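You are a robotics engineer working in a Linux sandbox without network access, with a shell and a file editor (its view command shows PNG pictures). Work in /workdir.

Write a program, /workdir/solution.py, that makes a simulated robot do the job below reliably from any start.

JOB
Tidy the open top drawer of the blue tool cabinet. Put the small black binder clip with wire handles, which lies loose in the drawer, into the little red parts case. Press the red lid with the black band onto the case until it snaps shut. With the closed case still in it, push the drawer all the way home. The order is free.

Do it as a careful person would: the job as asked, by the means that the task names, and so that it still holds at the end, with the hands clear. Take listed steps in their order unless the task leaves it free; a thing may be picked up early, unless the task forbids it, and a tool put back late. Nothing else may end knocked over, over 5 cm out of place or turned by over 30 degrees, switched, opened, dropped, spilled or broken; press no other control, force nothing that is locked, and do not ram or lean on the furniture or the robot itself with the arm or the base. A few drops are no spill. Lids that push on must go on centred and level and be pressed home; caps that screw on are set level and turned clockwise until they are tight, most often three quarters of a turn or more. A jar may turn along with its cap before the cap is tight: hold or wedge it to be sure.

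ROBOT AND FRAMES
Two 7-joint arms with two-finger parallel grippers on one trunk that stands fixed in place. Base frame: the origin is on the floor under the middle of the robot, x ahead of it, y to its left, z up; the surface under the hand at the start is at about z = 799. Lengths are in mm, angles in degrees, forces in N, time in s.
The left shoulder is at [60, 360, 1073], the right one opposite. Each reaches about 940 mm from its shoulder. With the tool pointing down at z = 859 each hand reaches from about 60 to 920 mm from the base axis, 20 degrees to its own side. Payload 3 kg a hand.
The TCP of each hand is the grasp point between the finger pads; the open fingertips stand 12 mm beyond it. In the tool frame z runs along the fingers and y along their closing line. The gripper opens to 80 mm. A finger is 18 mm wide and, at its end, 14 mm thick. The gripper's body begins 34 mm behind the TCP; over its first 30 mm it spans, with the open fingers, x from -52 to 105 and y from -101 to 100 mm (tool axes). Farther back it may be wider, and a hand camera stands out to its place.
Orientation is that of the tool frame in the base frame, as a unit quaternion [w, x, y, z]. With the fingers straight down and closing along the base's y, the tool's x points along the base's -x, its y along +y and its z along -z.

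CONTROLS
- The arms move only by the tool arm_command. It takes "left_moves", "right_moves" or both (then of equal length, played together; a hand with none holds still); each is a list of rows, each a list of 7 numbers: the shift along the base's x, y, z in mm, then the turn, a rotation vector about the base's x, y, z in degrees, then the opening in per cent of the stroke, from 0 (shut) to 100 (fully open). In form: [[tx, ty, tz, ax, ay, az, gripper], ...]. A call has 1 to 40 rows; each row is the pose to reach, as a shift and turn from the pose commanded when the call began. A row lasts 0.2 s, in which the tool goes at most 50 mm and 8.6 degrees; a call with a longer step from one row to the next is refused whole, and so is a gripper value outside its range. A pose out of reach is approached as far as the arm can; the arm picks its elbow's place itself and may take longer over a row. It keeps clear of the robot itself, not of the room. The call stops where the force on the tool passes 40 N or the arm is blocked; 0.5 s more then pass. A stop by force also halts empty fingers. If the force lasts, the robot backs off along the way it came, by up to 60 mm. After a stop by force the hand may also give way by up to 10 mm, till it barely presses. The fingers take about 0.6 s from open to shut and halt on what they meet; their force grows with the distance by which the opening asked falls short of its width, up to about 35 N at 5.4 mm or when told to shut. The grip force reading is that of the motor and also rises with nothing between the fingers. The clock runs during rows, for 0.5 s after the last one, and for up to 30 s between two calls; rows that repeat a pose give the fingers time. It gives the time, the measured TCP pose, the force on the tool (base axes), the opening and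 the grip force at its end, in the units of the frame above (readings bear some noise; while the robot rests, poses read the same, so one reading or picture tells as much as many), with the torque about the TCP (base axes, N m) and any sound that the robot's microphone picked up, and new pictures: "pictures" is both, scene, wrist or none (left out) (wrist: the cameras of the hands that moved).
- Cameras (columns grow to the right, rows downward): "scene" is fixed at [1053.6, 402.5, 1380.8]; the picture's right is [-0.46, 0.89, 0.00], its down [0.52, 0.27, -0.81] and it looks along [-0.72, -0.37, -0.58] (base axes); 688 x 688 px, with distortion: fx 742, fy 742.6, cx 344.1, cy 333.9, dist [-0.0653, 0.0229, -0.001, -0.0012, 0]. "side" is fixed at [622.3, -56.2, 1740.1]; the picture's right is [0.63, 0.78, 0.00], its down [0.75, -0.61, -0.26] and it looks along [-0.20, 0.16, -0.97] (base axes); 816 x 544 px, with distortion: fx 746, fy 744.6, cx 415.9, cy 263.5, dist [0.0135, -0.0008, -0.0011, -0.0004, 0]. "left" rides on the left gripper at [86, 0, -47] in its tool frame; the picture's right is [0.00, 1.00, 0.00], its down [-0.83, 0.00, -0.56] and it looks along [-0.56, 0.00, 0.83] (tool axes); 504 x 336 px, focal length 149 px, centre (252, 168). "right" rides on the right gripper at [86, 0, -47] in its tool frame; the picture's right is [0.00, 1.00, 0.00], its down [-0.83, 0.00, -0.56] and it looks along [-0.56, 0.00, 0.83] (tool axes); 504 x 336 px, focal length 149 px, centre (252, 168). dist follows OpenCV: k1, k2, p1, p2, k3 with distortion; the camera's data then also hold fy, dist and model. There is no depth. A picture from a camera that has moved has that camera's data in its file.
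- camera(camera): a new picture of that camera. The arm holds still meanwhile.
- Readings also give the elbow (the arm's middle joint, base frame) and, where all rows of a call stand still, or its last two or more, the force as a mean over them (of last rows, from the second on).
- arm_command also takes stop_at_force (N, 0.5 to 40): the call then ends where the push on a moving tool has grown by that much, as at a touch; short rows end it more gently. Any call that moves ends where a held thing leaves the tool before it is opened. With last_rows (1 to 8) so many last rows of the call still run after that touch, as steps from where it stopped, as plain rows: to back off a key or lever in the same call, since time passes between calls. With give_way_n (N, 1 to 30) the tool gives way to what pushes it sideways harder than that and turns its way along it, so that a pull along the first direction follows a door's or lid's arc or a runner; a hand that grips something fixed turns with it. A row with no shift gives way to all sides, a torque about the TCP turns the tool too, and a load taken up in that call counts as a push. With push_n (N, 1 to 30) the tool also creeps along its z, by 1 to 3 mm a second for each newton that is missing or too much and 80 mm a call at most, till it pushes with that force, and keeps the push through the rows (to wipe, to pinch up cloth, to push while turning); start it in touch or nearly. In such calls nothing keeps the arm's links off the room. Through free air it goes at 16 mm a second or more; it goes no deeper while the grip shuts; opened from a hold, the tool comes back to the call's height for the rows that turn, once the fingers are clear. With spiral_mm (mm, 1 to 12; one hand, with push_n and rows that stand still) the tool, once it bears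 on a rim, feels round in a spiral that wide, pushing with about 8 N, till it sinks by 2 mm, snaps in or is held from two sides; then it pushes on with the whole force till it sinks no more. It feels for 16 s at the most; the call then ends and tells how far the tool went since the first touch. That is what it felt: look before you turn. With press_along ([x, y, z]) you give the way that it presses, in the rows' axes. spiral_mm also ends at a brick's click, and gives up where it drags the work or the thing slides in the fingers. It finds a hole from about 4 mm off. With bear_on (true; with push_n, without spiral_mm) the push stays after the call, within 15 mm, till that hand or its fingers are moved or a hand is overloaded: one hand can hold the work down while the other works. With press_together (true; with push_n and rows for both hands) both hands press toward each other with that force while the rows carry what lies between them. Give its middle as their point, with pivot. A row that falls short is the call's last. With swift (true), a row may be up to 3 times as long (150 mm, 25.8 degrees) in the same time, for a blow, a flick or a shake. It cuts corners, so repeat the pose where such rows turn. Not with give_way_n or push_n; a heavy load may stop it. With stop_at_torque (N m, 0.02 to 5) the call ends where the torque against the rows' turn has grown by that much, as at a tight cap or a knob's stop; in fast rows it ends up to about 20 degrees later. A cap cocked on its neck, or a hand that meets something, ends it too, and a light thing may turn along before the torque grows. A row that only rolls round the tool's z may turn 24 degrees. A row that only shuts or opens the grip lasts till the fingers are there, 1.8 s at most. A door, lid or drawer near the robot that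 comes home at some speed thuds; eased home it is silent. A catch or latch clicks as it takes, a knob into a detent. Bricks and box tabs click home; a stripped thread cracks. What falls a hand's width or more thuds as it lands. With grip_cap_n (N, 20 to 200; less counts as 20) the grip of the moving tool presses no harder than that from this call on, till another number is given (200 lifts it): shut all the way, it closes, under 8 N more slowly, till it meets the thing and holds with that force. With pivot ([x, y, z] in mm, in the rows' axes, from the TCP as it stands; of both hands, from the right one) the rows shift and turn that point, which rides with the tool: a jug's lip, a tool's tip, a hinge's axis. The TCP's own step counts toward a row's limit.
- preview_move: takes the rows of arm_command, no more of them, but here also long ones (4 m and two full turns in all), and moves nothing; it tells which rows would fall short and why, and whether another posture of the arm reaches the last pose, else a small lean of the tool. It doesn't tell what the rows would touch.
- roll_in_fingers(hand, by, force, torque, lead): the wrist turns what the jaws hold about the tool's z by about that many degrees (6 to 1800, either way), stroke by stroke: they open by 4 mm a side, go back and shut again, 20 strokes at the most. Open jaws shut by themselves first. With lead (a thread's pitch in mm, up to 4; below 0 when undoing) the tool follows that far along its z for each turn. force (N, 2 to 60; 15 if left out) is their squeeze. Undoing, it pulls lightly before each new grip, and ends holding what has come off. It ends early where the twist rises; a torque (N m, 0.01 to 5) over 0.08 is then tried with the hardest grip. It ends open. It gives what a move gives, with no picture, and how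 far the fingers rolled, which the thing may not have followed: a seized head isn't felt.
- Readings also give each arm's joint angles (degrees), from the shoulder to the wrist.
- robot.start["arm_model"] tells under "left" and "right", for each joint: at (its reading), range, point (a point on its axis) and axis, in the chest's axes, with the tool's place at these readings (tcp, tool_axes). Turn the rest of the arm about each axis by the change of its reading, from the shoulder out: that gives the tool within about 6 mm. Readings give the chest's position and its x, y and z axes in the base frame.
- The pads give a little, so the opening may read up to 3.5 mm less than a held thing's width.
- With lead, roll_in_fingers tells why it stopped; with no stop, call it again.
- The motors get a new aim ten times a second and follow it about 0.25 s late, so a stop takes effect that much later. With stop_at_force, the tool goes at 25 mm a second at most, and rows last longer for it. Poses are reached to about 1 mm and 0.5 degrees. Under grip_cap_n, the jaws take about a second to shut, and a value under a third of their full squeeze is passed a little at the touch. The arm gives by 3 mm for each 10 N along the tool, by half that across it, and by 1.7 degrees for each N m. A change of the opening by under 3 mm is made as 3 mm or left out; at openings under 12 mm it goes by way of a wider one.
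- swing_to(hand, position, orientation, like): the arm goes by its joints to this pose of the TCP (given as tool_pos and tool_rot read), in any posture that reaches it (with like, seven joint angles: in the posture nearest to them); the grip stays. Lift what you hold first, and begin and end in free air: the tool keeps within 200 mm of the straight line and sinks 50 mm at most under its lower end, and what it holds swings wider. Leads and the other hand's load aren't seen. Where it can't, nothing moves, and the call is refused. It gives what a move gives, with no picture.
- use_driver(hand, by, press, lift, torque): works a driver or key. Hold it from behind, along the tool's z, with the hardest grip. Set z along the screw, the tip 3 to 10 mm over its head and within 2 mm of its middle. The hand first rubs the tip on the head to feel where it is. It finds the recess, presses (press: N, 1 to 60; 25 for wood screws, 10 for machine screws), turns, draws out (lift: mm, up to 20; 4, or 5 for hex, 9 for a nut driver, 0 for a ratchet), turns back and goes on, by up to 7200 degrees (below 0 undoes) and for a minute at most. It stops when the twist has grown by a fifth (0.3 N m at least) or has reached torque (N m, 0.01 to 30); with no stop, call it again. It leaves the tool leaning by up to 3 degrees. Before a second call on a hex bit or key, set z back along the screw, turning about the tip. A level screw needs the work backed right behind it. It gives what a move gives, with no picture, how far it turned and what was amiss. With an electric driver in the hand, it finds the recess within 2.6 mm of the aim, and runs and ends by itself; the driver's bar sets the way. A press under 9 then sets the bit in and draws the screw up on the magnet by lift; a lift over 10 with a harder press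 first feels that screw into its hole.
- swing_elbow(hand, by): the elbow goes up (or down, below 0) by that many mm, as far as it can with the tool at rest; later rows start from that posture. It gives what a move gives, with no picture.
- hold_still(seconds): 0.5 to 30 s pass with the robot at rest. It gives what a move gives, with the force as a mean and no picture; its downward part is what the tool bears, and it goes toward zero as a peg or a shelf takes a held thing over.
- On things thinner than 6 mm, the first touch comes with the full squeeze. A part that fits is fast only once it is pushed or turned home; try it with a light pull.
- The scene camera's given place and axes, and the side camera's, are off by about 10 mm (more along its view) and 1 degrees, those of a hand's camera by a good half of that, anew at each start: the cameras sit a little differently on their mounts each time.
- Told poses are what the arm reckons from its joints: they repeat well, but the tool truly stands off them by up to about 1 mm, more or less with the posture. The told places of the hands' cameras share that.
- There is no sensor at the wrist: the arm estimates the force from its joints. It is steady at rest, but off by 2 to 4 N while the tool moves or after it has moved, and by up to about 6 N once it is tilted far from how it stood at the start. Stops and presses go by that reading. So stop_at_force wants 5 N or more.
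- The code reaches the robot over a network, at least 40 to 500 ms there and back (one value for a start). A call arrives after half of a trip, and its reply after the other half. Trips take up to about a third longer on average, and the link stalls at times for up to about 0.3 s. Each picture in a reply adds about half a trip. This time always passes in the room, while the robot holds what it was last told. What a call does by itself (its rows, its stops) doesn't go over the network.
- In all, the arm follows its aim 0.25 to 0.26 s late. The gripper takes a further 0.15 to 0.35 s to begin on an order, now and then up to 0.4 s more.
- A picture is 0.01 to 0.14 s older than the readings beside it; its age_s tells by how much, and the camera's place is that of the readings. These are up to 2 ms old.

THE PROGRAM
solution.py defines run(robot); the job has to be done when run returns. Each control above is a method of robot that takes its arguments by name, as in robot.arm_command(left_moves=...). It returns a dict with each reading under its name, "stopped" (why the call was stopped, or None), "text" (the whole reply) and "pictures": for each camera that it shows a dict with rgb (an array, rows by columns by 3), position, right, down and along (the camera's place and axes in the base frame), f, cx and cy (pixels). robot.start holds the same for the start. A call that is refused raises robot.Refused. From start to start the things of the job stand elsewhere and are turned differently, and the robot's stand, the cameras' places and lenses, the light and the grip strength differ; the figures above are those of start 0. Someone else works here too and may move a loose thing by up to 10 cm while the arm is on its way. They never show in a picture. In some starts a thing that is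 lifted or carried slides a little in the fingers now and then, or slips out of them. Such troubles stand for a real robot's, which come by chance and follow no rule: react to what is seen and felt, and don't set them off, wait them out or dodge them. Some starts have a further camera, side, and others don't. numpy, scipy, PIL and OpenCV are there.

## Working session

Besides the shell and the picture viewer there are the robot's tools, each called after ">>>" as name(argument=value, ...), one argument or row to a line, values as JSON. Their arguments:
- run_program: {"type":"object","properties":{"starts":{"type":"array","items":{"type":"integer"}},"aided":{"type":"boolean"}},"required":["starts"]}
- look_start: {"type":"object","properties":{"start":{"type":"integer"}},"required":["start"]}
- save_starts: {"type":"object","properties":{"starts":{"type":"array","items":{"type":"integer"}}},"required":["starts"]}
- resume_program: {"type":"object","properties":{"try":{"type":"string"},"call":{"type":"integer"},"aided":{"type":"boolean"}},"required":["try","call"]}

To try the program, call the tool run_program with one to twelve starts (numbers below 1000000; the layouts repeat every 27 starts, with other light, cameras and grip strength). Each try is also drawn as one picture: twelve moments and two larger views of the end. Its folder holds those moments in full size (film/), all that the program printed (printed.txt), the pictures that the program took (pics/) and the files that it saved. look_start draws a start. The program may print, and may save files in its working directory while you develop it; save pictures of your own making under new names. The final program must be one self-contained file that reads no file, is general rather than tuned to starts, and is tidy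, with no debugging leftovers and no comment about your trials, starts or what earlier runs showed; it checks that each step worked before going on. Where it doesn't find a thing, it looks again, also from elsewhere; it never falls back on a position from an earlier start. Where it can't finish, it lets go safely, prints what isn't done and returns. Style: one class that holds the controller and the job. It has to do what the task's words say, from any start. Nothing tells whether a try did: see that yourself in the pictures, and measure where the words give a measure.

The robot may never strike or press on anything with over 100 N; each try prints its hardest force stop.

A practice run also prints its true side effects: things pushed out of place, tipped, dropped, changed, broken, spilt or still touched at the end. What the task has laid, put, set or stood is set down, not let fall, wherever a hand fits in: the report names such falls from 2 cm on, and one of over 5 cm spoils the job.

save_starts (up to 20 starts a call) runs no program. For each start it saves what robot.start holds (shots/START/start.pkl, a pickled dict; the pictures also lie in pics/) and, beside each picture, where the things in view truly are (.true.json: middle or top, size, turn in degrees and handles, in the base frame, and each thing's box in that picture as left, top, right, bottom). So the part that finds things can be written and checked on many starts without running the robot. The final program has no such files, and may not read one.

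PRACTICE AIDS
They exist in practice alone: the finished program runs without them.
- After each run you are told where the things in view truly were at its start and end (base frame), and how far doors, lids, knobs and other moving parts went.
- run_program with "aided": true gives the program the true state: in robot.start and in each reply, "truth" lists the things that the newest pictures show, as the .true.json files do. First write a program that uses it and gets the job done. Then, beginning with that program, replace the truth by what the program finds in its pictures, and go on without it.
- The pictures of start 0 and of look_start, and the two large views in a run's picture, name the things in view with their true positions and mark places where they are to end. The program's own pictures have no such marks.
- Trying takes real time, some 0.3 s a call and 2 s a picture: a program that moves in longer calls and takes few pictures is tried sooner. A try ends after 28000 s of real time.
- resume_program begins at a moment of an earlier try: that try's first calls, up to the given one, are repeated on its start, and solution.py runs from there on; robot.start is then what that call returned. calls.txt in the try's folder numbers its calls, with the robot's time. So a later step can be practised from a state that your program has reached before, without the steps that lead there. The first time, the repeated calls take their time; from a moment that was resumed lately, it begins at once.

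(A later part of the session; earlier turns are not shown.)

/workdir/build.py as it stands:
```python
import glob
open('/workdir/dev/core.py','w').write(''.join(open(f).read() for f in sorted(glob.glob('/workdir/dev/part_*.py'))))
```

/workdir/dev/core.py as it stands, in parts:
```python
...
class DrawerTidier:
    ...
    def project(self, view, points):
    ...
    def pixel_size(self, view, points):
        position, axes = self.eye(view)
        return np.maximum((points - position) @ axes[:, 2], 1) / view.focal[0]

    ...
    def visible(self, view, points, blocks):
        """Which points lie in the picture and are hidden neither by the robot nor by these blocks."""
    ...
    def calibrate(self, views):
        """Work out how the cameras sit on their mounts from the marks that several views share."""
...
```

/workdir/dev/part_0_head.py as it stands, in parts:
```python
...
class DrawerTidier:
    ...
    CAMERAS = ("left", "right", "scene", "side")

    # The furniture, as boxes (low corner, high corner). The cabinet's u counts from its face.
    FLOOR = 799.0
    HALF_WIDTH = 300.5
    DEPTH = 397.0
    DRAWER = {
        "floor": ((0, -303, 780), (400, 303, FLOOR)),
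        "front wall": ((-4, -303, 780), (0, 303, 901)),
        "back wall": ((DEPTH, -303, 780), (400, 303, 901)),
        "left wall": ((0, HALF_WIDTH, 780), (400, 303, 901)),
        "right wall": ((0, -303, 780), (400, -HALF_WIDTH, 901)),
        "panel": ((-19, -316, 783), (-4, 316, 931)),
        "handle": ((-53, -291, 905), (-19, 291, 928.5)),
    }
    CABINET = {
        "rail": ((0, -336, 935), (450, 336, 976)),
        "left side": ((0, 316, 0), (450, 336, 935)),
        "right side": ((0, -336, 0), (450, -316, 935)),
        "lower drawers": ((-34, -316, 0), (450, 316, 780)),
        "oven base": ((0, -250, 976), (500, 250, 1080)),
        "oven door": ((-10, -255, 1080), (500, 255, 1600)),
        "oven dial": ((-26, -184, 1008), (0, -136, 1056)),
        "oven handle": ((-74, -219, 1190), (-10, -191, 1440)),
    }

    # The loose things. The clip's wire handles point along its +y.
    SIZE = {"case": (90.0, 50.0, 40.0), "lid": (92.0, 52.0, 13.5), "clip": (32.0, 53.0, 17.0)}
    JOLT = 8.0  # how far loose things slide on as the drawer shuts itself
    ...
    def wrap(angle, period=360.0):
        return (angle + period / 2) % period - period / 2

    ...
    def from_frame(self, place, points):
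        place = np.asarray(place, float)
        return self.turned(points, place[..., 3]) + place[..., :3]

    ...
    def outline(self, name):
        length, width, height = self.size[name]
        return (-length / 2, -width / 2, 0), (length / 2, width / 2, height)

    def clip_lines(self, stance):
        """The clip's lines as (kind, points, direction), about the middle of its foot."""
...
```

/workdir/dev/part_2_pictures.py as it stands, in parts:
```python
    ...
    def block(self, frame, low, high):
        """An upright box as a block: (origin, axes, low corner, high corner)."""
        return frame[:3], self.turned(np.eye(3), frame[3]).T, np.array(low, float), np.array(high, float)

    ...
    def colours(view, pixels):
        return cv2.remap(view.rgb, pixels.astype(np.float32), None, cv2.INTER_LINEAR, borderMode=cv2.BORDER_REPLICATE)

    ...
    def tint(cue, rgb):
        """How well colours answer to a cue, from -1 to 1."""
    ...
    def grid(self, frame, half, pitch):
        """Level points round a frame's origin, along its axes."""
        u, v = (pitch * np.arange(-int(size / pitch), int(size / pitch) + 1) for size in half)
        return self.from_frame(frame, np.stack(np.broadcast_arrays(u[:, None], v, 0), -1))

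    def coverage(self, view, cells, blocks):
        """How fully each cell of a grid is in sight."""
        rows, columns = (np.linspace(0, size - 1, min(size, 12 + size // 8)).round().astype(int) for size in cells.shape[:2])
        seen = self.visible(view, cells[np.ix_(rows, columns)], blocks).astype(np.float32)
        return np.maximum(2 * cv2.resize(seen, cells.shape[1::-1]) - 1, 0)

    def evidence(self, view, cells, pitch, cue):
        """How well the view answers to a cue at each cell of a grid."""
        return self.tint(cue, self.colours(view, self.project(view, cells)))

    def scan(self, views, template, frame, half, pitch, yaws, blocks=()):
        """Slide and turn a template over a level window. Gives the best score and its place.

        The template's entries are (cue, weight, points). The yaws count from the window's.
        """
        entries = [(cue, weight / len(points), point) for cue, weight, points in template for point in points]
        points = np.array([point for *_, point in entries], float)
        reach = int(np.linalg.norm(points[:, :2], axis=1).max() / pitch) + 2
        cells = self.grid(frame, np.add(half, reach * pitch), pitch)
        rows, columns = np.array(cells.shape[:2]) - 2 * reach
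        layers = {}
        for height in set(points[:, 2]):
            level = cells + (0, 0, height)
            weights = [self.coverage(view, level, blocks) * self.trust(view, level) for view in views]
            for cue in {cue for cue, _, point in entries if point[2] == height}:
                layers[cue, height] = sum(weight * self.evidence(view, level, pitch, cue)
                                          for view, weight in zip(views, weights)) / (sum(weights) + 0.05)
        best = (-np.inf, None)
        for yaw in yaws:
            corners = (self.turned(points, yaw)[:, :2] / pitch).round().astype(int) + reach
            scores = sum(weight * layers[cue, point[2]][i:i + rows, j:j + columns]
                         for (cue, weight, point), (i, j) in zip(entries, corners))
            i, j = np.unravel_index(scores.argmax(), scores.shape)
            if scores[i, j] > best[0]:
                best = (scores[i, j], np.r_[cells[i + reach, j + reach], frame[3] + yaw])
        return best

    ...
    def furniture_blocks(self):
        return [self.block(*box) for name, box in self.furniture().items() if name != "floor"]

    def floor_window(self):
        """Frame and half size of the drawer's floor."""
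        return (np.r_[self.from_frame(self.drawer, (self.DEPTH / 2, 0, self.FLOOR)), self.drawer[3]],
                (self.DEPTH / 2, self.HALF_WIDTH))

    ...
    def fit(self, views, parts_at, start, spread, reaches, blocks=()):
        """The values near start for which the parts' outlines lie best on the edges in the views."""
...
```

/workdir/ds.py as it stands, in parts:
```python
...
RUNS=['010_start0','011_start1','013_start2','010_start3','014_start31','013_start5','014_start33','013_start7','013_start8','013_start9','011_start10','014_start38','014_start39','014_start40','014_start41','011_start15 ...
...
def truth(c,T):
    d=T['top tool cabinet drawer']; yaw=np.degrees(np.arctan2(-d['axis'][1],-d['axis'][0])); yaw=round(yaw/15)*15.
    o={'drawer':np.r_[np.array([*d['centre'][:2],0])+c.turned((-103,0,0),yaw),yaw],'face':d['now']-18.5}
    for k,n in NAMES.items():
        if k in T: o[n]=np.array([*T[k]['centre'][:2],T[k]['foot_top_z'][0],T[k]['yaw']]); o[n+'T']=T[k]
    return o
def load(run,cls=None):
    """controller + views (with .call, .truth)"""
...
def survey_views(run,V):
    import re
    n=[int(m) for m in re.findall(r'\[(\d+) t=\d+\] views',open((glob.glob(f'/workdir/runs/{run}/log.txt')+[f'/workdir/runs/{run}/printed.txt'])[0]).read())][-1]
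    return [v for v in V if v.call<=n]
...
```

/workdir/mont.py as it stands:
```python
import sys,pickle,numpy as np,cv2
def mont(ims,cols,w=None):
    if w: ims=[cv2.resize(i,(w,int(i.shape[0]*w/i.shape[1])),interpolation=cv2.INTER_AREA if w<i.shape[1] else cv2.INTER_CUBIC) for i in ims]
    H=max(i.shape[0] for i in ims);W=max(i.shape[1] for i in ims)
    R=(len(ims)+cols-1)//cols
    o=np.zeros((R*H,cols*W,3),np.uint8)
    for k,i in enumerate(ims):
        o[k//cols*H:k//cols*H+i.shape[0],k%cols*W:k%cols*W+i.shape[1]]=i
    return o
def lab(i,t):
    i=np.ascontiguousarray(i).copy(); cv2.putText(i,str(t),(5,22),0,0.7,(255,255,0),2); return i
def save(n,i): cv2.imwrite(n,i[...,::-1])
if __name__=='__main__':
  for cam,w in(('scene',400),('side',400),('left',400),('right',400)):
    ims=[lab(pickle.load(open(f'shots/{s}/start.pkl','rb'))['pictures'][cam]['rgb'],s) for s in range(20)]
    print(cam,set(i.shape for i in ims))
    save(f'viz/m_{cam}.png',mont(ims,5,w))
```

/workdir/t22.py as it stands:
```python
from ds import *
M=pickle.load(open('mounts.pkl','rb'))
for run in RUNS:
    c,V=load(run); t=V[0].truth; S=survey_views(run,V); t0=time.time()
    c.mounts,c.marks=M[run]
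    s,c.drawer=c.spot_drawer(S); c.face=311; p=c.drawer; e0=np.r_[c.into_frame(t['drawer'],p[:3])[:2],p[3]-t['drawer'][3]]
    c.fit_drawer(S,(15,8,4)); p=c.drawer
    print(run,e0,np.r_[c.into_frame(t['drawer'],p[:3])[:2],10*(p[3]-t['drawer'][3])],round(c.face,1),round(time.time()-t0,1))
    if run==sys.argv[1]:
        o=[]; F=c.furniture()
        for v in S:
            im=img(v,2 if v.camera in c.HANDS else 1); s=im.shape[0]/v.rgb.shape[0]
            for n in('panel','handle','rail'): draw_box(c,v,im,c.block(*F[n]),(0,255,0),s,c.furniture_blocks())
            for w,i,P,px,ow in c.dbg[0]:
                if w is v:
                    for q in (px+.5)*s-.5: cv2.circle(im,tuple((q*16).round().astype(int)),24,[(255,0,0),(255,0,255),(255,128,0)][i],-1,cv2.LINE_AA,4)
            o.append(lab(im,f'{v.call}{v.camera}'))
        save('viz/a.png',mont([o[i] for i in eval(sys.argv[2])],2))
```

```bash
cd /workdir && python3 - <<'E'
s=open('dev/part_0_head.py').read()
s=s.replace('"front wall": ((-4, -303, 780), (0, 303, 901))','"front wall": ((-17, -316, 783), (0, 316, 901))')
s=s.replace('"panel": ((-19, -316, 783), (-4, 316, 931))','"panel": ((-17, -315, 901), (-2, 315, 930.5))')
s=s.replace('"handle": ((-53, -291, 905), (-19, 291, 928.5))','"handle": ((-51.5, -291, 902), (-18, 291, 927.5))')
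s=s.replace('"rail": ((0, -336, 935), (450, 336, 976))','"rail": ((0, -339.5, 933), (450, 339.5, 971))')
s=s.replace('((0, 316, 0), (450, 336, 935))','((0, 316, 0), (450, 339.5, 933))').replace('((0, -336, 0), (450, -316, 935))','((0, -339.5, 0), (450, -316, 933))')
s=s.replace('((0, -250, 976), (500, 250, 1080))','((0, -250, 971), (500, 250, 1080))')
open('dev/part_0_head.py','w').write(s)
E
cat >> dev/part_2_pictures.py <<'E'

    def red_template(self, name):
        """Where the open case, or the lid with its black band, is red and where it is not."""
        def patch(xs, ys, z):
            return list(product(xs, ys, [z]))

        if name == "case":
            rim = patch(range(-42, 43, 14), (-22, 22), 39) + patch((-42, 42), (-8, 8), 39)
            return [("red", 0.7, rim), ("red", 0.3, patch((-42, 42), (-22, 0, 22), 3))]
        return [("red", 0.5, patch((-42, -21, 21, 42), (-22, 0, 22), 12)), ("red", -0.3, patch((-10, 10), (-20, 0, 20), 12)),
                ("red", -0.2, patch((-56, 56), (-15, 15), 12) + patch((-30, 30), (-36, 36), 12))]

    def red_parts(self, name, origin, axes):
        """The red blocks of the case, or of the lid on either side of its band."""
        (left, front, foot), (right, back, top) = self.outline(name)
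        spans = [(left, right)] if name == "case" else [(left, -self.BAND), (self.BAND, right)]
        return [((origin, axes, np.array([start, front, foot]), np.array([end, back, top])), self.ROUNDING[name], self.RED)
                for start, end in spans]
E
sed -i 's/^    JOLT = /    BAND = 15.0  # half the width of the black band across the lid\n    ROUNDING = {"case": 1.0, "lid": 1.0}\n    JOLT = /' dev/part_0_head.py
python3 build.py; python3 t22.py x x; cat > t24.py <<'E'
from ds import *
M=pickle.load(open('mounts.pkl','rb')); o=[]
for run in RUNS:
    c,V=load(run); t=V[0].truth; S=survey_views(run,V); t0=time.time()
    c.mounts,c.marks=M[run]; c.drawer=t['drawer']; c.face=t['face']; out=[]
    for n in('case','lid'):
        Sn=[v for v in S if np.allclose(v.truth[n],S[-1].truth[n],atol=1.5)]
        s,p=c.scan(Sn,c.red_template(n),*c.floor_window(),4,range(0,180,8),c.furniture_blocks())
        x=c.fit(Sn,lambda x:c.red_parts(n,*c.block(np.r_[x[:2],799,x[2]],0,0)[:2]),p[[0,1,3]],(10,10,10),(8,4,2),c.furniture_blocks())
        T=S[-1].truth[n]; out+=[n,len(Sn),round(s,2),np.r_[(p-T)[:2],c.wrap(p[3]-T[3],180)],np.r_[x[:2]-T[:2],c.wrap(x[2]-T[3],180)]]
    print(run,*out,round(time.time()-t0,1))
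E
python3 t24.py | sed 's/  */ /g'
```

```text
010_start0 [ 1.2 -4.4 -0.5] [ 0.5  0.1 -0.4] 311.4 0.8
011_start1 [8.6 6.2 0.5] [ 0.2 -0.4 -1.7] 312.2 0.8
013_start2 [ 1.  -4.  -0.5] [0.4 0.  1.4] 313.1 0.8
010_start3 [2. 6. 0.] [-1.1 -1.   0.4] 311.4 0.8
014_start31 [  6.  -30.   -1.5] [ -0.  -27.1  -2.2] 312.2 0.8
013_start5 [3. 0. 0.] [ 0.5 -0.8  1. ] 312.7 0.8
014_start33 [ 3.3 -2.5  0. ] [ 0.5 -0.2  2.1] 312.6 0.9
013_start7 [ 9.3  8.1 -1. ] [ 1.8 -0.3  2. ] 311.2 0.9
013_start8 [1. 5. 0.] [ 0.2  0.2 -0.2] 311.3 0.8
013_start9 [1.2 4.6 0. ] [-0.9 -0.6 -0.9] 313.2 0.7
011_start10 [14. 10.  0.] [ 1.1  1.6 -1.9] 310.2 0.8
014_start38 [ 3.3 -2.1  0. ] [ 2.1 -1.1  1.6] 310.6 0.8
014_start39 [-0.4 -4.8 -0.5] [-0.3  1.  -2. ] 311.7 0.8
014_start40 [2. 3. 0.] [ 0.2 -1.4  1.3] 312.0 0.7
014_start41 [ 3.3 -8.1  0. ] [ 1.9 -1.7  1.3] 311.1 0.8
011_start15 [ 1.2 -3.2  0. ] [ 0.5  0.2 -1.4] 311.2 0.7
014_start43 [6.3 3.9 1.5] [ 0.5 -2.2  1.3] 311.9 0.8
013_start17 [ 6.3 -2.1  0. ] [2.8 0.3 0.2] 309.2 0.8
014_start45 [ 0.   7.  -0.5] [-1.1  0.6 -1.6] 313.0 0.8
011_start19 [12.3 -5.5 -0.5] [ 0.9 -0.2  0.3] 311.0 0.8
010_start0 case 11 0.98 [ 1.1 -0.5 1. ] [ 0.5 -0.3 -0.4] lid 11 0.83 [ 0.8 1.9 -2. ] [-0.2 0. -0.1] 0.5
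011_start1 case 13 0.92 [-3.5 -0.2 1. ] [-0.6 -0.8 0.3] lid 13 0.82 [-2. 0.1 -2. ] [-0.8 0.2 -0.1] 0.5
013_start2 case 16 0.97 [1.5 1. 4. ] [0.8 0.9 0.2] lid 16 0.83 [ 2.5 -2. -2. ] [ 0.2 -1. 0.1] 0.6
010_start3 case 16 0.92 [-0.5 0. -2. ] [-1.7 -0.6 0.4] lid 16 0.84 [-1.5 2. -2. ] [-2.2 -0.9 -0.3] 0.6
014_start31 case 16 0.95 [ 0.5 0. -2. ] [-0.3 -0.4 -0. ] lid 16 0.88 [-1.5 2. -2. ] [-1.3 0. -0.1] 0.6
013_start5 case 16 0.96 [1.5 1. 0. ] [ 1. -0.7 0.3] lid 16 0.8 [ 2.5 2. -2. ] [ 0.1 -0.4 0.1] 0.6
014_start33 case 16 0.91 [ 0.2 1.4 -2. ] [ 0. -0.7 0.3] lid 16 0.8 [-0.1 2.6 -2. ] [ 0.4 -0.9 0.1] 0.6
013_start7 case 16 0.95 [ 1.1 2.5 -4. ] [0.5 0.3 0.5] lid 16 0.77 [ 0.9 2.6 -2. ] [1.8 0.2 0.1] 0.6
013_start8 case 16 0.98 [ 2.5 2. -1. ] [-0.1 0.4 0.3] lid 16 0.83 [-1.5 2. -2. ] [-1.3 -0.3 -0. ] 0.6
013_start9 case 15 0.96 [-1.4 3.9 -5. ] [-0.8 0.9 -0.2] lid 15 0.86 [-2. -0.9 -2. ] [-1.9 -0.8 -0. ] 0.6
011_start10 case 16 0.96 [-0.5 0. -3. ] [ 0. 0.4 -0.3] lid 16 0.87 [-1.5 2. -2. ] [-1.2 0.6 -0.2] 0.6
014_start38 case 16 0.96 [ 0.5 0.4 -1. ] [-0. -0.8 -0.1] lid 16 0.8 [ 3.6 0.1 -2. ] [ 0.8 -0.5 0. ] 0.6
014_start39 case 16 0.96 [-0.7 -0.1 2. ] [-0.4 -0.9 -0.9] lid 16 0.86 [-0.2 2.9 -2. ] [-1.7 1.8 -0.2] 0.6
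014_start40 case 16 0.96 [ 0.5 -1. 3. ] [ 0.3 -0.4 0.2] lid 16 0.83 [-1.5 -2. -2. ] [-0.5 -1.2 0.2] 0.6
014_start41 case 16 0.94 [ 1.4 -2.5 1. ] [ 0.2 -1.6 0.6] lid 16 0.88 [ 0.8 -2.8 -2. ] [ 0.3 -1.4 0.1] 0.6
011_start15 case 13 0.93 [-0.1 -0.8 3. ] [-0.4 0.4 0.1] lid 13 0.83 [ 0.8 2.9 -2. ] [-0.4 0.7 -0.2] 0.5
014_start43 case 16 0.95 [ 2.1 -2.4 -1. ] [-0.2 -0.9 0.4] lid 16 0.86 [ 0.8 -2.8 -2. ] [-1. -0.9 -0.1] 0.6
013_start17 case 16 0.97 [ 1.3 -2.2 -1. ] [ 0.8 -0.9 0.3] lid 16 0.83 [ 3.6 0.1 -2. ] [ 1.3 -0.1 -0.2] 0.6
014_start45 case 16 0.96 [-0.5 0. 3. ] [-0.1 0.3 -0.1] lid 16 0.81 [-1.5 -2. -2. ] [-2.1 -1.1 -0.1] 0.6
011_start19 case 14 0.98 [ 1.6 -0.1 1. ] [-0.3 0.2 0.1] lid 14 0.85 [-3. -0.9 -2. ] [-1.3 -0.7 0.5] 0.5
```

```bash
cd /workdir && cat >> ds.py <<'E'
def crop(c,v,P,half=40,out=300,g=0.55):
    u=c.project(v,np.asarray(P,float)); s=out/(2*half/c.pixel_size(v,np.asarray(P,float))); M=np.array([[s,0,out/2-s*u[0]],[0,s,out/2-s*u[1]]])
    im=cv2.warpAffine(v.rgb,M,(out,out),flags=cv2.INTER_CUBIC).clip(0,255)
    return (255*(im/255.)**g).astype(np.uint8),(lambda Q:c.project(v,Q)@M[:,:2].T+M[:,2])
def draw_clip(c,im,f,place,stance,col=(0,255,0)):
    for kind,pts,d in c.clip_lines(stance):
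        for p in f(c.from_frame(place,pts)): cv2.circle(im,tuple((p*16).round().astype(int)),20,col,-1,cv2.LINE_AA,4)
E
cat > t25.py <<'E'
from ds import *
M=pickle.load(open('mounts.pkl','rb')); o=[]
for run in ['010_start3','013_start5','014_start39','011_start19','013_start9','014_start45','011_start10']:
    c,V=load(run); t=V[0].truth; c.mounts,c.marks=M[run]; c.drawer=t['drawer']; c.face=t['face']
    G=[]
    for v in V:
        T=v.truth['clipT']; P=np.array(T['centre'],float)
        if T['foot_top_z'][0]<801 and T['tilt']<3 and c.visible(v,c.from_frame(v.truth['clip'],np.array([(0,-25,8),(0,25,3.)])),c.furniture_blocks()).all(): G.append((c.pixel_size(v,P),v))
    G.sort(key=lambda g:g[0])
    for _,v in G[:3]:
        im,f=crop(c,v,v.truth['clipT']['centre'],out=320); im2=im.copy(); draw_clip(c,im2,f,v.truth['clip'],'lying'); o+=[lab(im,f'{run[9:]} {v.call}{v.camera[0]}'),im2]
save('viz/a.png',mont(o[:36],6))
E
python3 t25.py
```

```text
(no output)
```

View /workdir/viz/a.png

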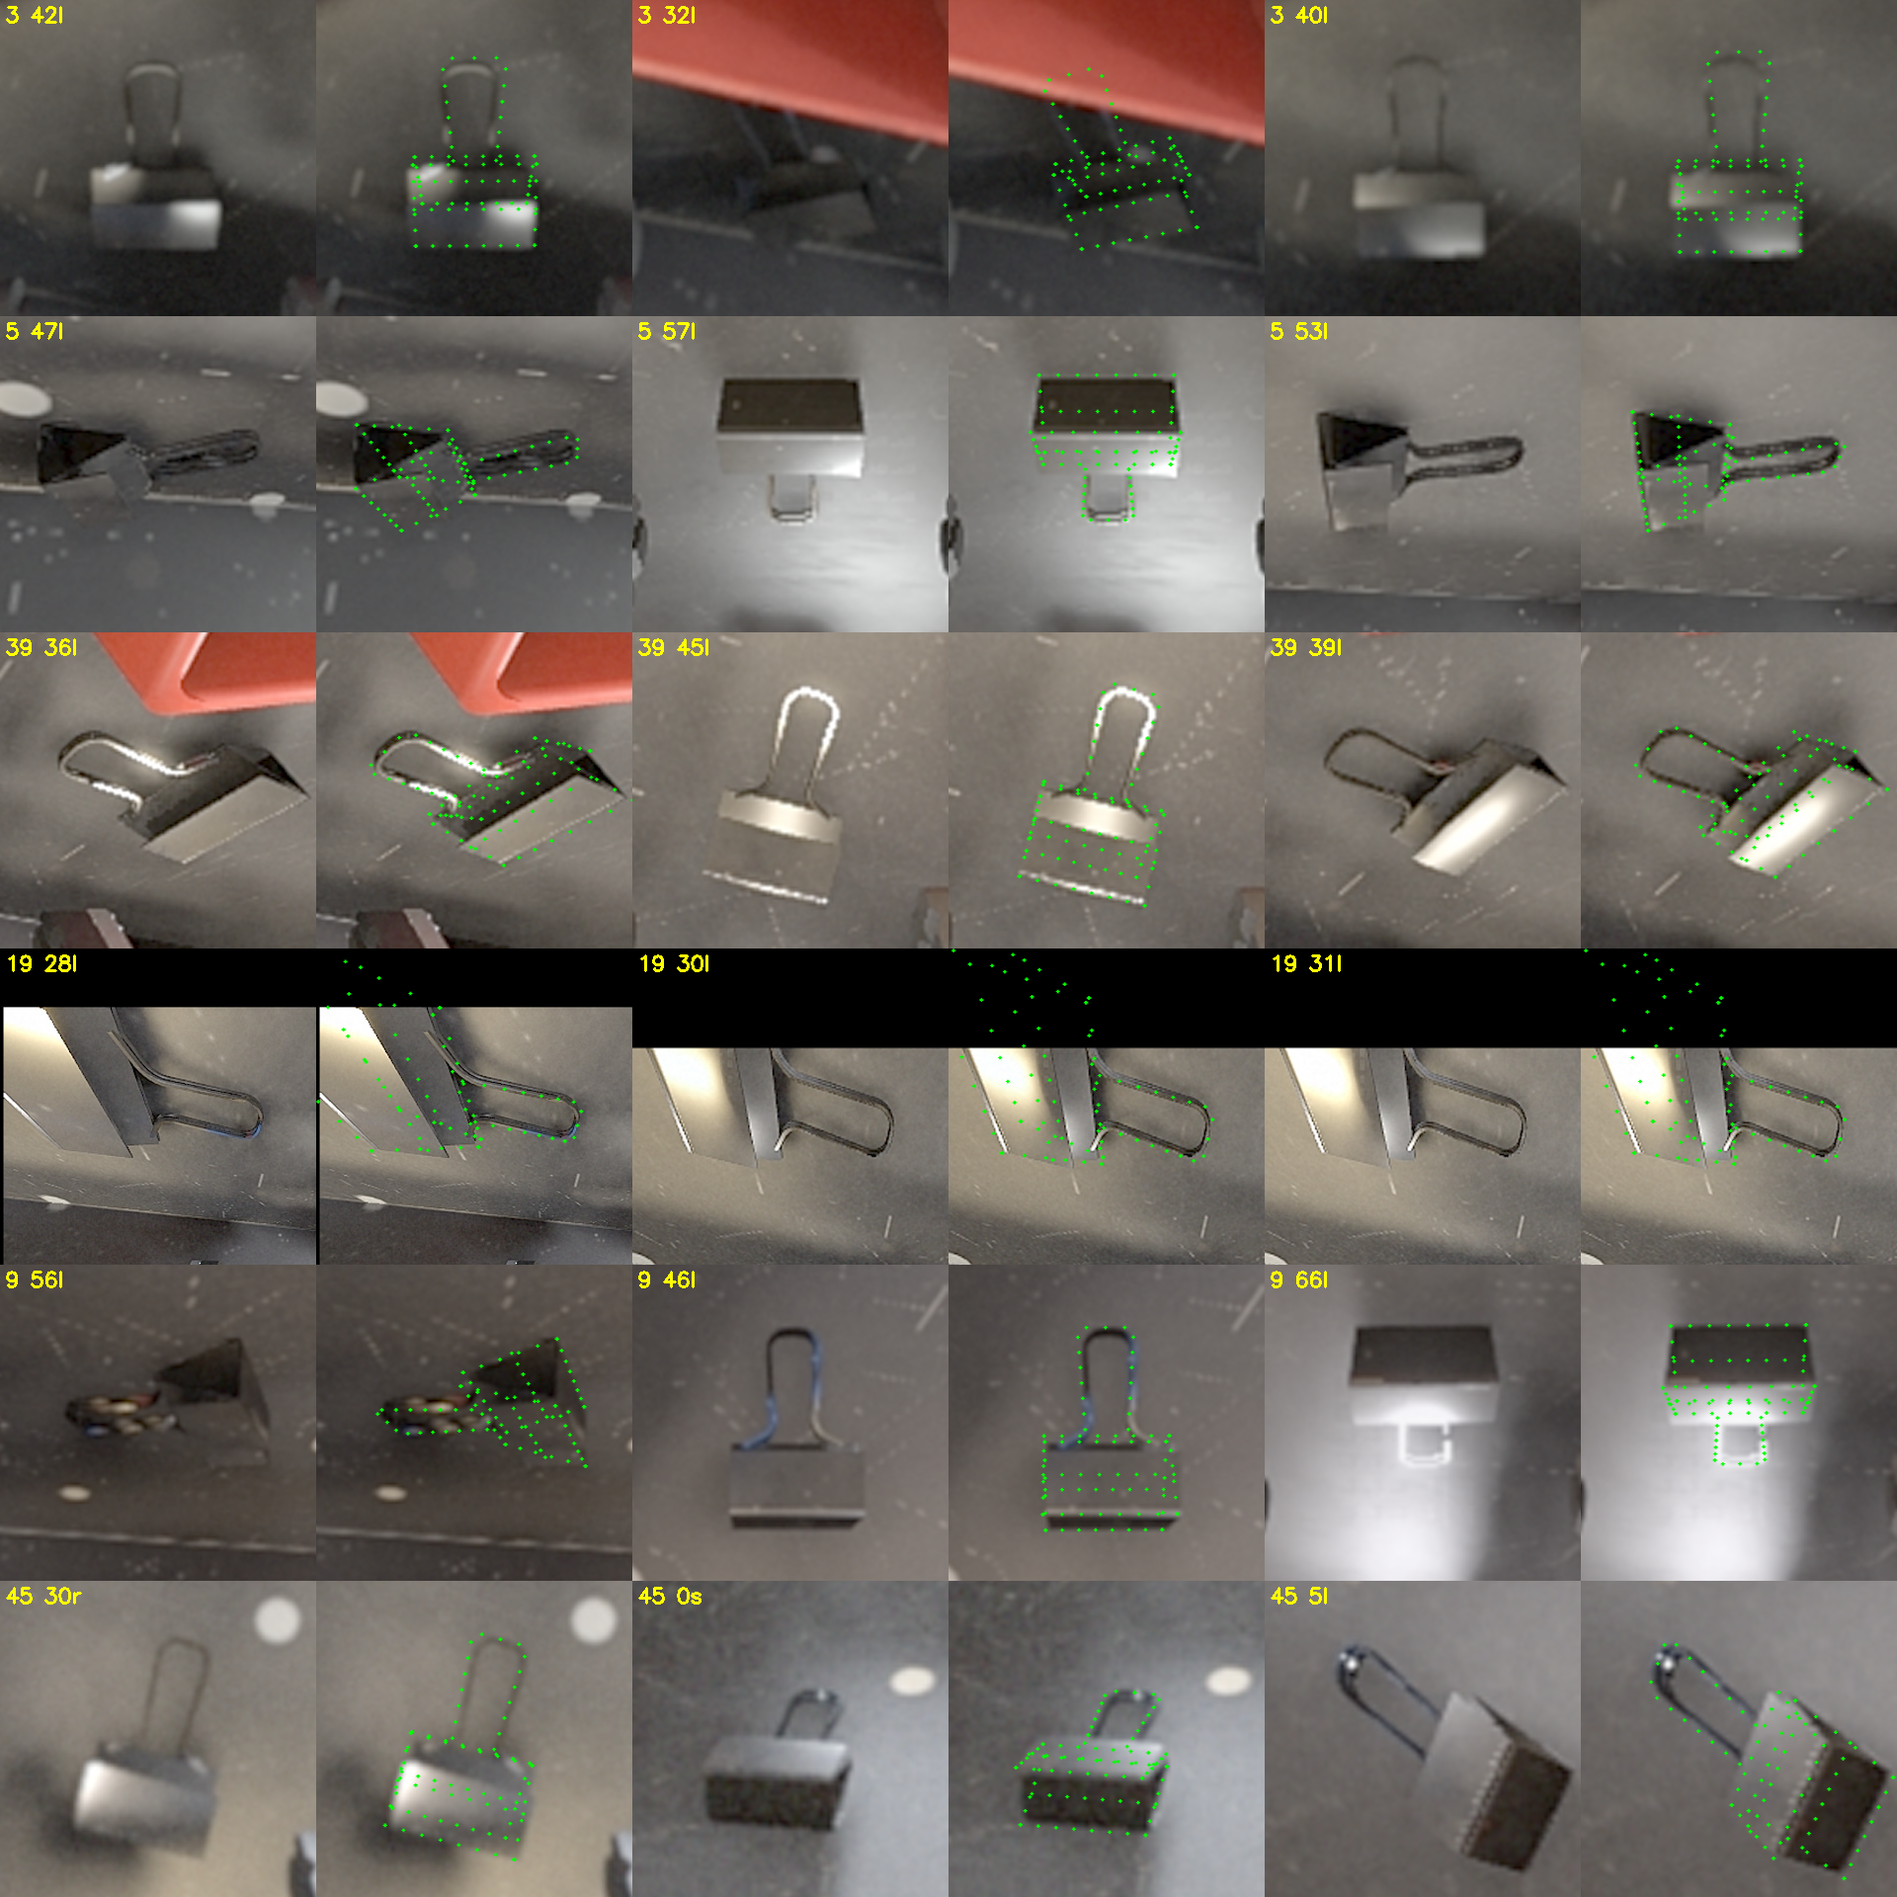

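```bash
cd /workdir && python3 - <<'E'
s=open('dev/part_2_pictures.py').read()
a=s.index('    def evidence'); b=s.index('    def scan')
s=s[:a]+'''    def grain(self, view, frame, half, pitch):
        """For each cell of a grid, the way that lines cross it, as a complex number of twice their angle."""
        fine = 2
        cells = self.grid(frame, np.floor(np.divide(half, pitch)) * pitch + pitch / 4, pitch / fine)
        rgb = self.colours(view, self.project(view, cells))
        grey = cv2.GaussianBlur(np.sqrt(rgb.mean(-1) + 10) * 16, (0, 0), 0.8)
        slope = (cv2.Scharr(grey, -1, 0, 1) + 1j * cv2.Scharr(grey, -1, 1, 0)) / 32 * fine / pitch
        slope *= np.clip(self.pixel_size(view, cells), 0.8, 2.5).astype(np.float32)
        square = slope * slope
        tensor = cv2.GaussianBlur(np.dstack([square.real, square.imag, abs(square)]), (0, 0), self.P['blur'] * fine)[::fine, ::fine]
        return -(tensor[..., 0] + 1j * tensor[..., 1]) / (tensor[..., 2] + self.P['noise'] ** 2)

    P = dict(blur=0.6, noise=4)

'''+s[b:]
s=s.replace('self.evidence(view, level, pitch, cue)','self.tint(cue, self.colours(view, self.project(view, level)))')
open('dev/part_2_pictures.py','w').write(s)
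E
python3 build.py; cat > t26.py <<'E'
from ds import *
M=pickle.load(open('mounts.pkl','rb')); H=range(0,20,2); A={h:0 for h in H}; W={h:0 for h in H}
for run in RUNS:
    c,V=load(run); t=V[0].truth; c.mounts,c.marks=M[run]; c.drawer=t['drawer']; c.face=t['face']
    for v in V:
        T=v.truth['clipT']; P=np.array(T['centre'],float)
        if T['foot_top_z'][0]<801 and T['tilt']<3 and c.pixel_size(v,P)<1.6:
            B=c.furniture_blocks()+[c.block(v.truth[n],*c.outline(n)) for n in('case','lid')]
            for h in H:
                fr=v.truth['clip']+[0,0,h,0]; g=c.grain(v,fr,(30,36),1.); w=c.coverage(v,c.grid(fr,(30,36),1.),B)
                A[h]=A[h]+w*g; W[h]=W[h]+w
o=[]
for h in H:
    z=A[h]/W[h]; hsv=np.dstack([(np.angle(z)%(2*np.pi))/2/np.pi*180,np.full(z.shape,255),np.clip(abs(z)*400,0,255)]).astype(np.uint8)
    im=cv2.resize(cv2.cvtColor(hsv,cv2.COLOR_HSV2RGB),None,fx=6,fy=6,interpolation=cv2.INTER_NEAREST)
    for k in range(-30,31,10): cv2.line(im,((k+36)*6+3,0),((k+36)*6+3,12),(255,255,255)); cv2.line(im,(0,(k+30)*6+3),(12,(k+30)*6+3),(255,255,255))
    o.append(lab(im,h))
    print(h,'x-lines by y:',' '.join(f'{y}:{z[18:43,y+36].real.mean():.2f}' for y in range(-30,30) if z[18:43,y+36].real.mean()>max(.15,z[18:43,y+35].real.mean(),z[18:43,y+37].real.mean())))
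pickle.dump((A,W),open('grain.pkl','wb')); print(W[0].max())
save('viz/a.png',mont(o,4))
E
python3 t26.py
```

```text
0 x-lines by y: -25:0.54 -13:0.18 -7:0.28 27:0.16
2 x-lines by y: -26:0.55 -16:0.20 -14:0.20 -6:0.32 27:0.20
4 x-lines by y: -27:0.51 -18:0.23 -16:0.23 -14:0.23 -6:0.35 26:0.22
6 x-lines by y: -27:0.48 -15:0.24 -5:0.39 26:0.16
8 x-lines by y: -27:0.44 -4:0.38
10 x-lines by y: -26:0.41 -23:0.40 -8:0.35 -5:0.32
12 x-lines by y: -23:0.53 -8:0.46
14 x-lines by y: -24:0.67 -8:0.56
16 x-lines by y: -24:0.71 -8:0.45
18 x-lines by y: -24:0.62 -8:0.30
266.67123
```

View /workdir/viz/a.png

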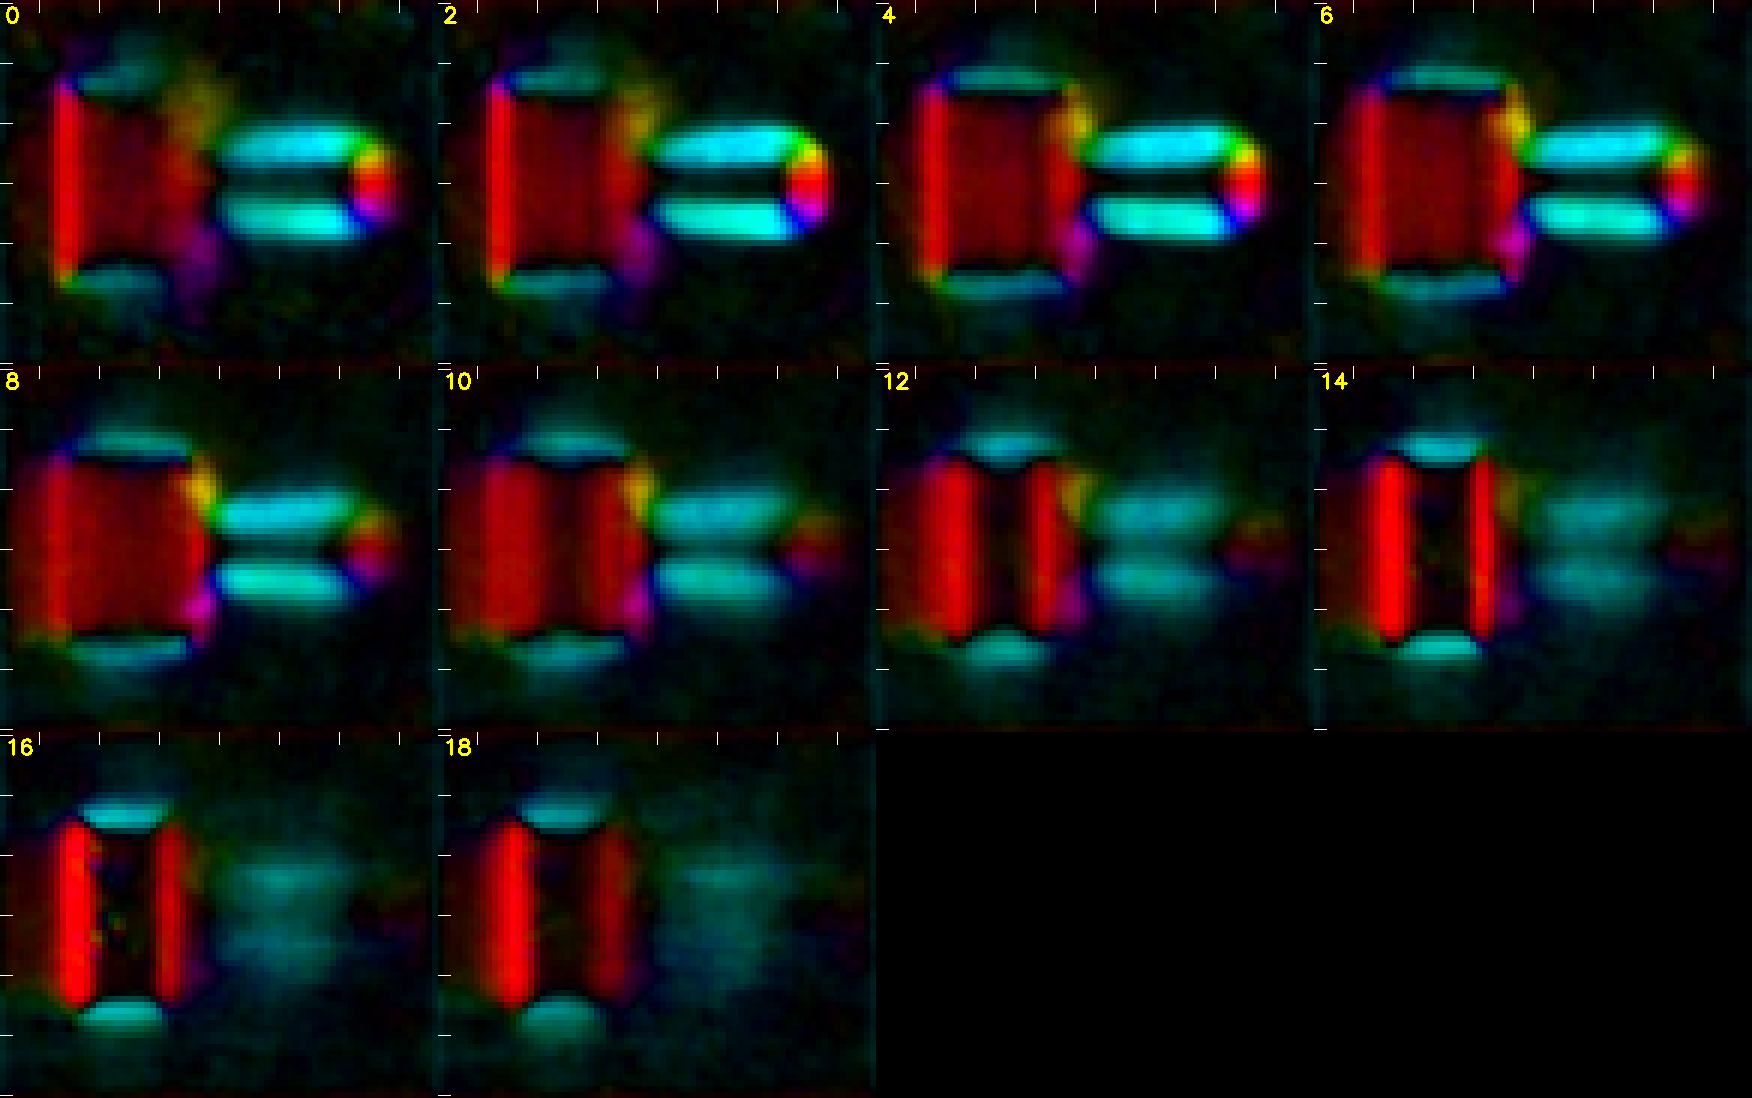

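```bash
cd /workdir && cat > t27.py <<'E'
from ds import *
import os
M=pickle.load(open('mounts.pkl','rb')); o=[]
for f in sorted(glob.glob('runs/01[0-4]*/log.pkl')+glob.glob('runs/008*/log.pkl')):
    run=f.split('/')[1]; c,V=load(run); t=V[0].truth
    if t is None: continue
    G=[v for v in V if v.truth['clipT']['foot_top_z'][0]<801 and v.truth['clipT']['tilt']>10]
    if not G: continue
    c.drawer=t['drawer']; c.face=t['face']
    if run not in M: c.calibrate([v for v in V if v.call<28]); M[run]=(c.mounts,c.marks)
    c.mounts,c.marks=M[run]; last=None
    for v in G:
        T=v.truth['clipT']; P=np.array(T['centre'],float)
        if c.visible(v,P[None],c.furniture_blocks())[0]:
            im,f=crop(c,v,P,half=50,out=240); q=f(np.array([[*P[:2],799.],c.from_frame(np.r_[P[:2],799,T['yaw']],(20,0,0)),c.from_frame(np.r_[P[:2],799,T['yaw']],(0,20,0))])).round().astype(int)
            cv2.line(im,q[0],q[1],(255,0,0)); cv2.line(im,q[0],q[2],(0,255,0))
            o.append(lab(im,f"{run[1:3]}_{run[9:]} {v.call}{v.camera[0]} {T['tilt']}"))
            if T!=last: print(run,v.call,{k:T[k] for k in('centre','yaw','tilt','foot_top_z','size')})
            last=T
pickle.dump(M,open('mounts.pkl','wb'))
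print(len(o)); save('viz/a.png',mont(o[:48],8))
E
python3 t27.py
```

```text
008_start7 49 {'centre': [431.0, 104.0, 824.0], 'yaw': 91.0, 'tilt': 97, 'foot_top_z': [797.0, 851.0], 'size': [32.0, 53.0, 17.0]}
010_start7 51 {'centre': [426.0, 96.0, 824.0], 'yaw': 80.0, 'tilt': 97, 'foot_top_z': [797.0, 851.0], 'size': [32.0, 53.0, 17.0]}
010_start7 53 {'centre': [427.0, 96.0, 824.0], 'yaw': 80.0, 'tilt': 99, 'foot_top_z': [797.0, 851.0], 'size': [32.0, 53.0, 17.0]}
010_start7 55 {'centre': [426.0, 96.0, 824.0], 'yaw': 80.0, 'tilt': 97, 'foot_top_z': [797.0, 851.0], 'size': [32.0, 53.0, 17.0]}
010_start7 67 {'centre': [423.0, 75.0, 824.0], 'yaw': 73.0, 'tilt': 97, 'foot_top_z': [797.0, 851.0], 'size': [32.0, 53.0, 17.0]}
010_start7 77 {'centre': [423.0, 75.0, 824.0], 'yaw': 74.0, 'tilt': 97, 'foot_top_z': [797.0, 851.0], 'size': [32.0, 53.0, 17.0]}
010_start7 81 {'centre': [424.0, 74.0, 824.0], 'yaw': 74.0, 'tilt': 99, 'foot_top_z': [797.0, 851.0], 'size': [32.0, 53.0, 17.0]}
010_start7 85 {'centre': [423.0, 75.0, 824.0], 'yaw': 75.0, 'tilt': 97, 'foot_top_z': [797.0, 851.0], 'size': [32.0, 53.0, 17.0]}
010_start7 103 {'centre': [424.0, 74.0, 824.0], 'yaw': 75.0, 'tilt': 99, 'foot_top_z': [797.0, 851.0], 'size': [32.0, 53.0, 17.0]}
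010_start7 107 {'centre': [423.0, 75.0, 824.0], 'yaw': 75.0, 'tilt': 97, 'foot_top_z': [797.0, 851.0], 'size': [32.0, 53.0, 17.0]}
010_start7 115 {'centre': [424.0, 74.0, 824.0], 'yaw': 75.0, 'tilt': 98, 'foot_top_z': [797.0, 851.0], 'size': [32.0, 53.0, 17.0]}
010_start7 117 {'centre': [424.0, 74.0, 824.0], 'yaw': 76.0, 'tilt': 97, 'foot_top_z': [797.0, 851.0], 'size': [32.0, 53.0, 17.0]}
010_start7 125 {'centre': [425.0, 74.0, 824.0], 'yaw': 76.0, 'tilt': 100, 'foot_top_z': [797.0, 852.0], 'size': [32.0, 53.0, 17.0]}
010_start7 129 {'centre': [423.0, 75.0, 824.0], 'yaw': 73.0, 'tilt': 97, 'foot_top_z': [797.0, 851.0], 'size': [32.0, 53.0, 17.0]}
010_start7 139 {'centre': [422.0, 75.0, 824.0], 'yaw': 74.0, 'tilt': 97, 'foot_top_z': [797.0, 851.0], 'size': [32.0, 53.0, 17.0]}
011_start7 51 {'centre': [423.0, 95.0, 824.0], 'yaw': 81.0, 'tilt': 97, 'foot_top_z': [797.0, 851.0], 'size': [32.0, 53.0, 17.0]}
011_start7 59 {'centre': [347.0, 98.0, 824.0], 'yaw': -58.0, 'tilt': 97, 'foot_top_z': [797.0, 851.0], 'size': [32.0, 53.0, 17.0]}
014_start38 55 {'centre': [765.0, 92.0, 824.0], 'yaw': 122.0, 'tilt': 97, 'foot_top_z': [797.0, 851.0], 'size': [32.0, 53.0, 17.0]}
014_start38 66 {'centre': [796.0, 112.0, 801.0], 'yaw': 122.0, 'tilt': 166, 'foot_top_z': [786.0, 816.0], 'size': [32.0, 53.0, 17.0]}
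014_start40 47 {'centre': [620.0, 116.0, 824.0], 'yaw': -145.0, 'tilt': 97, 'foot_top_z': [797.0, 851.0], 'size': [32.0, 53.0, 17.0]}
014_start40 58 {'centre': [597.0, 148.0, 801.0], 'yaw': -145.0, 'tilt': 166, 'foot_top_z': [786.0, 816.0], 'size': [32.0, 53.0, 17.0]}
237
```

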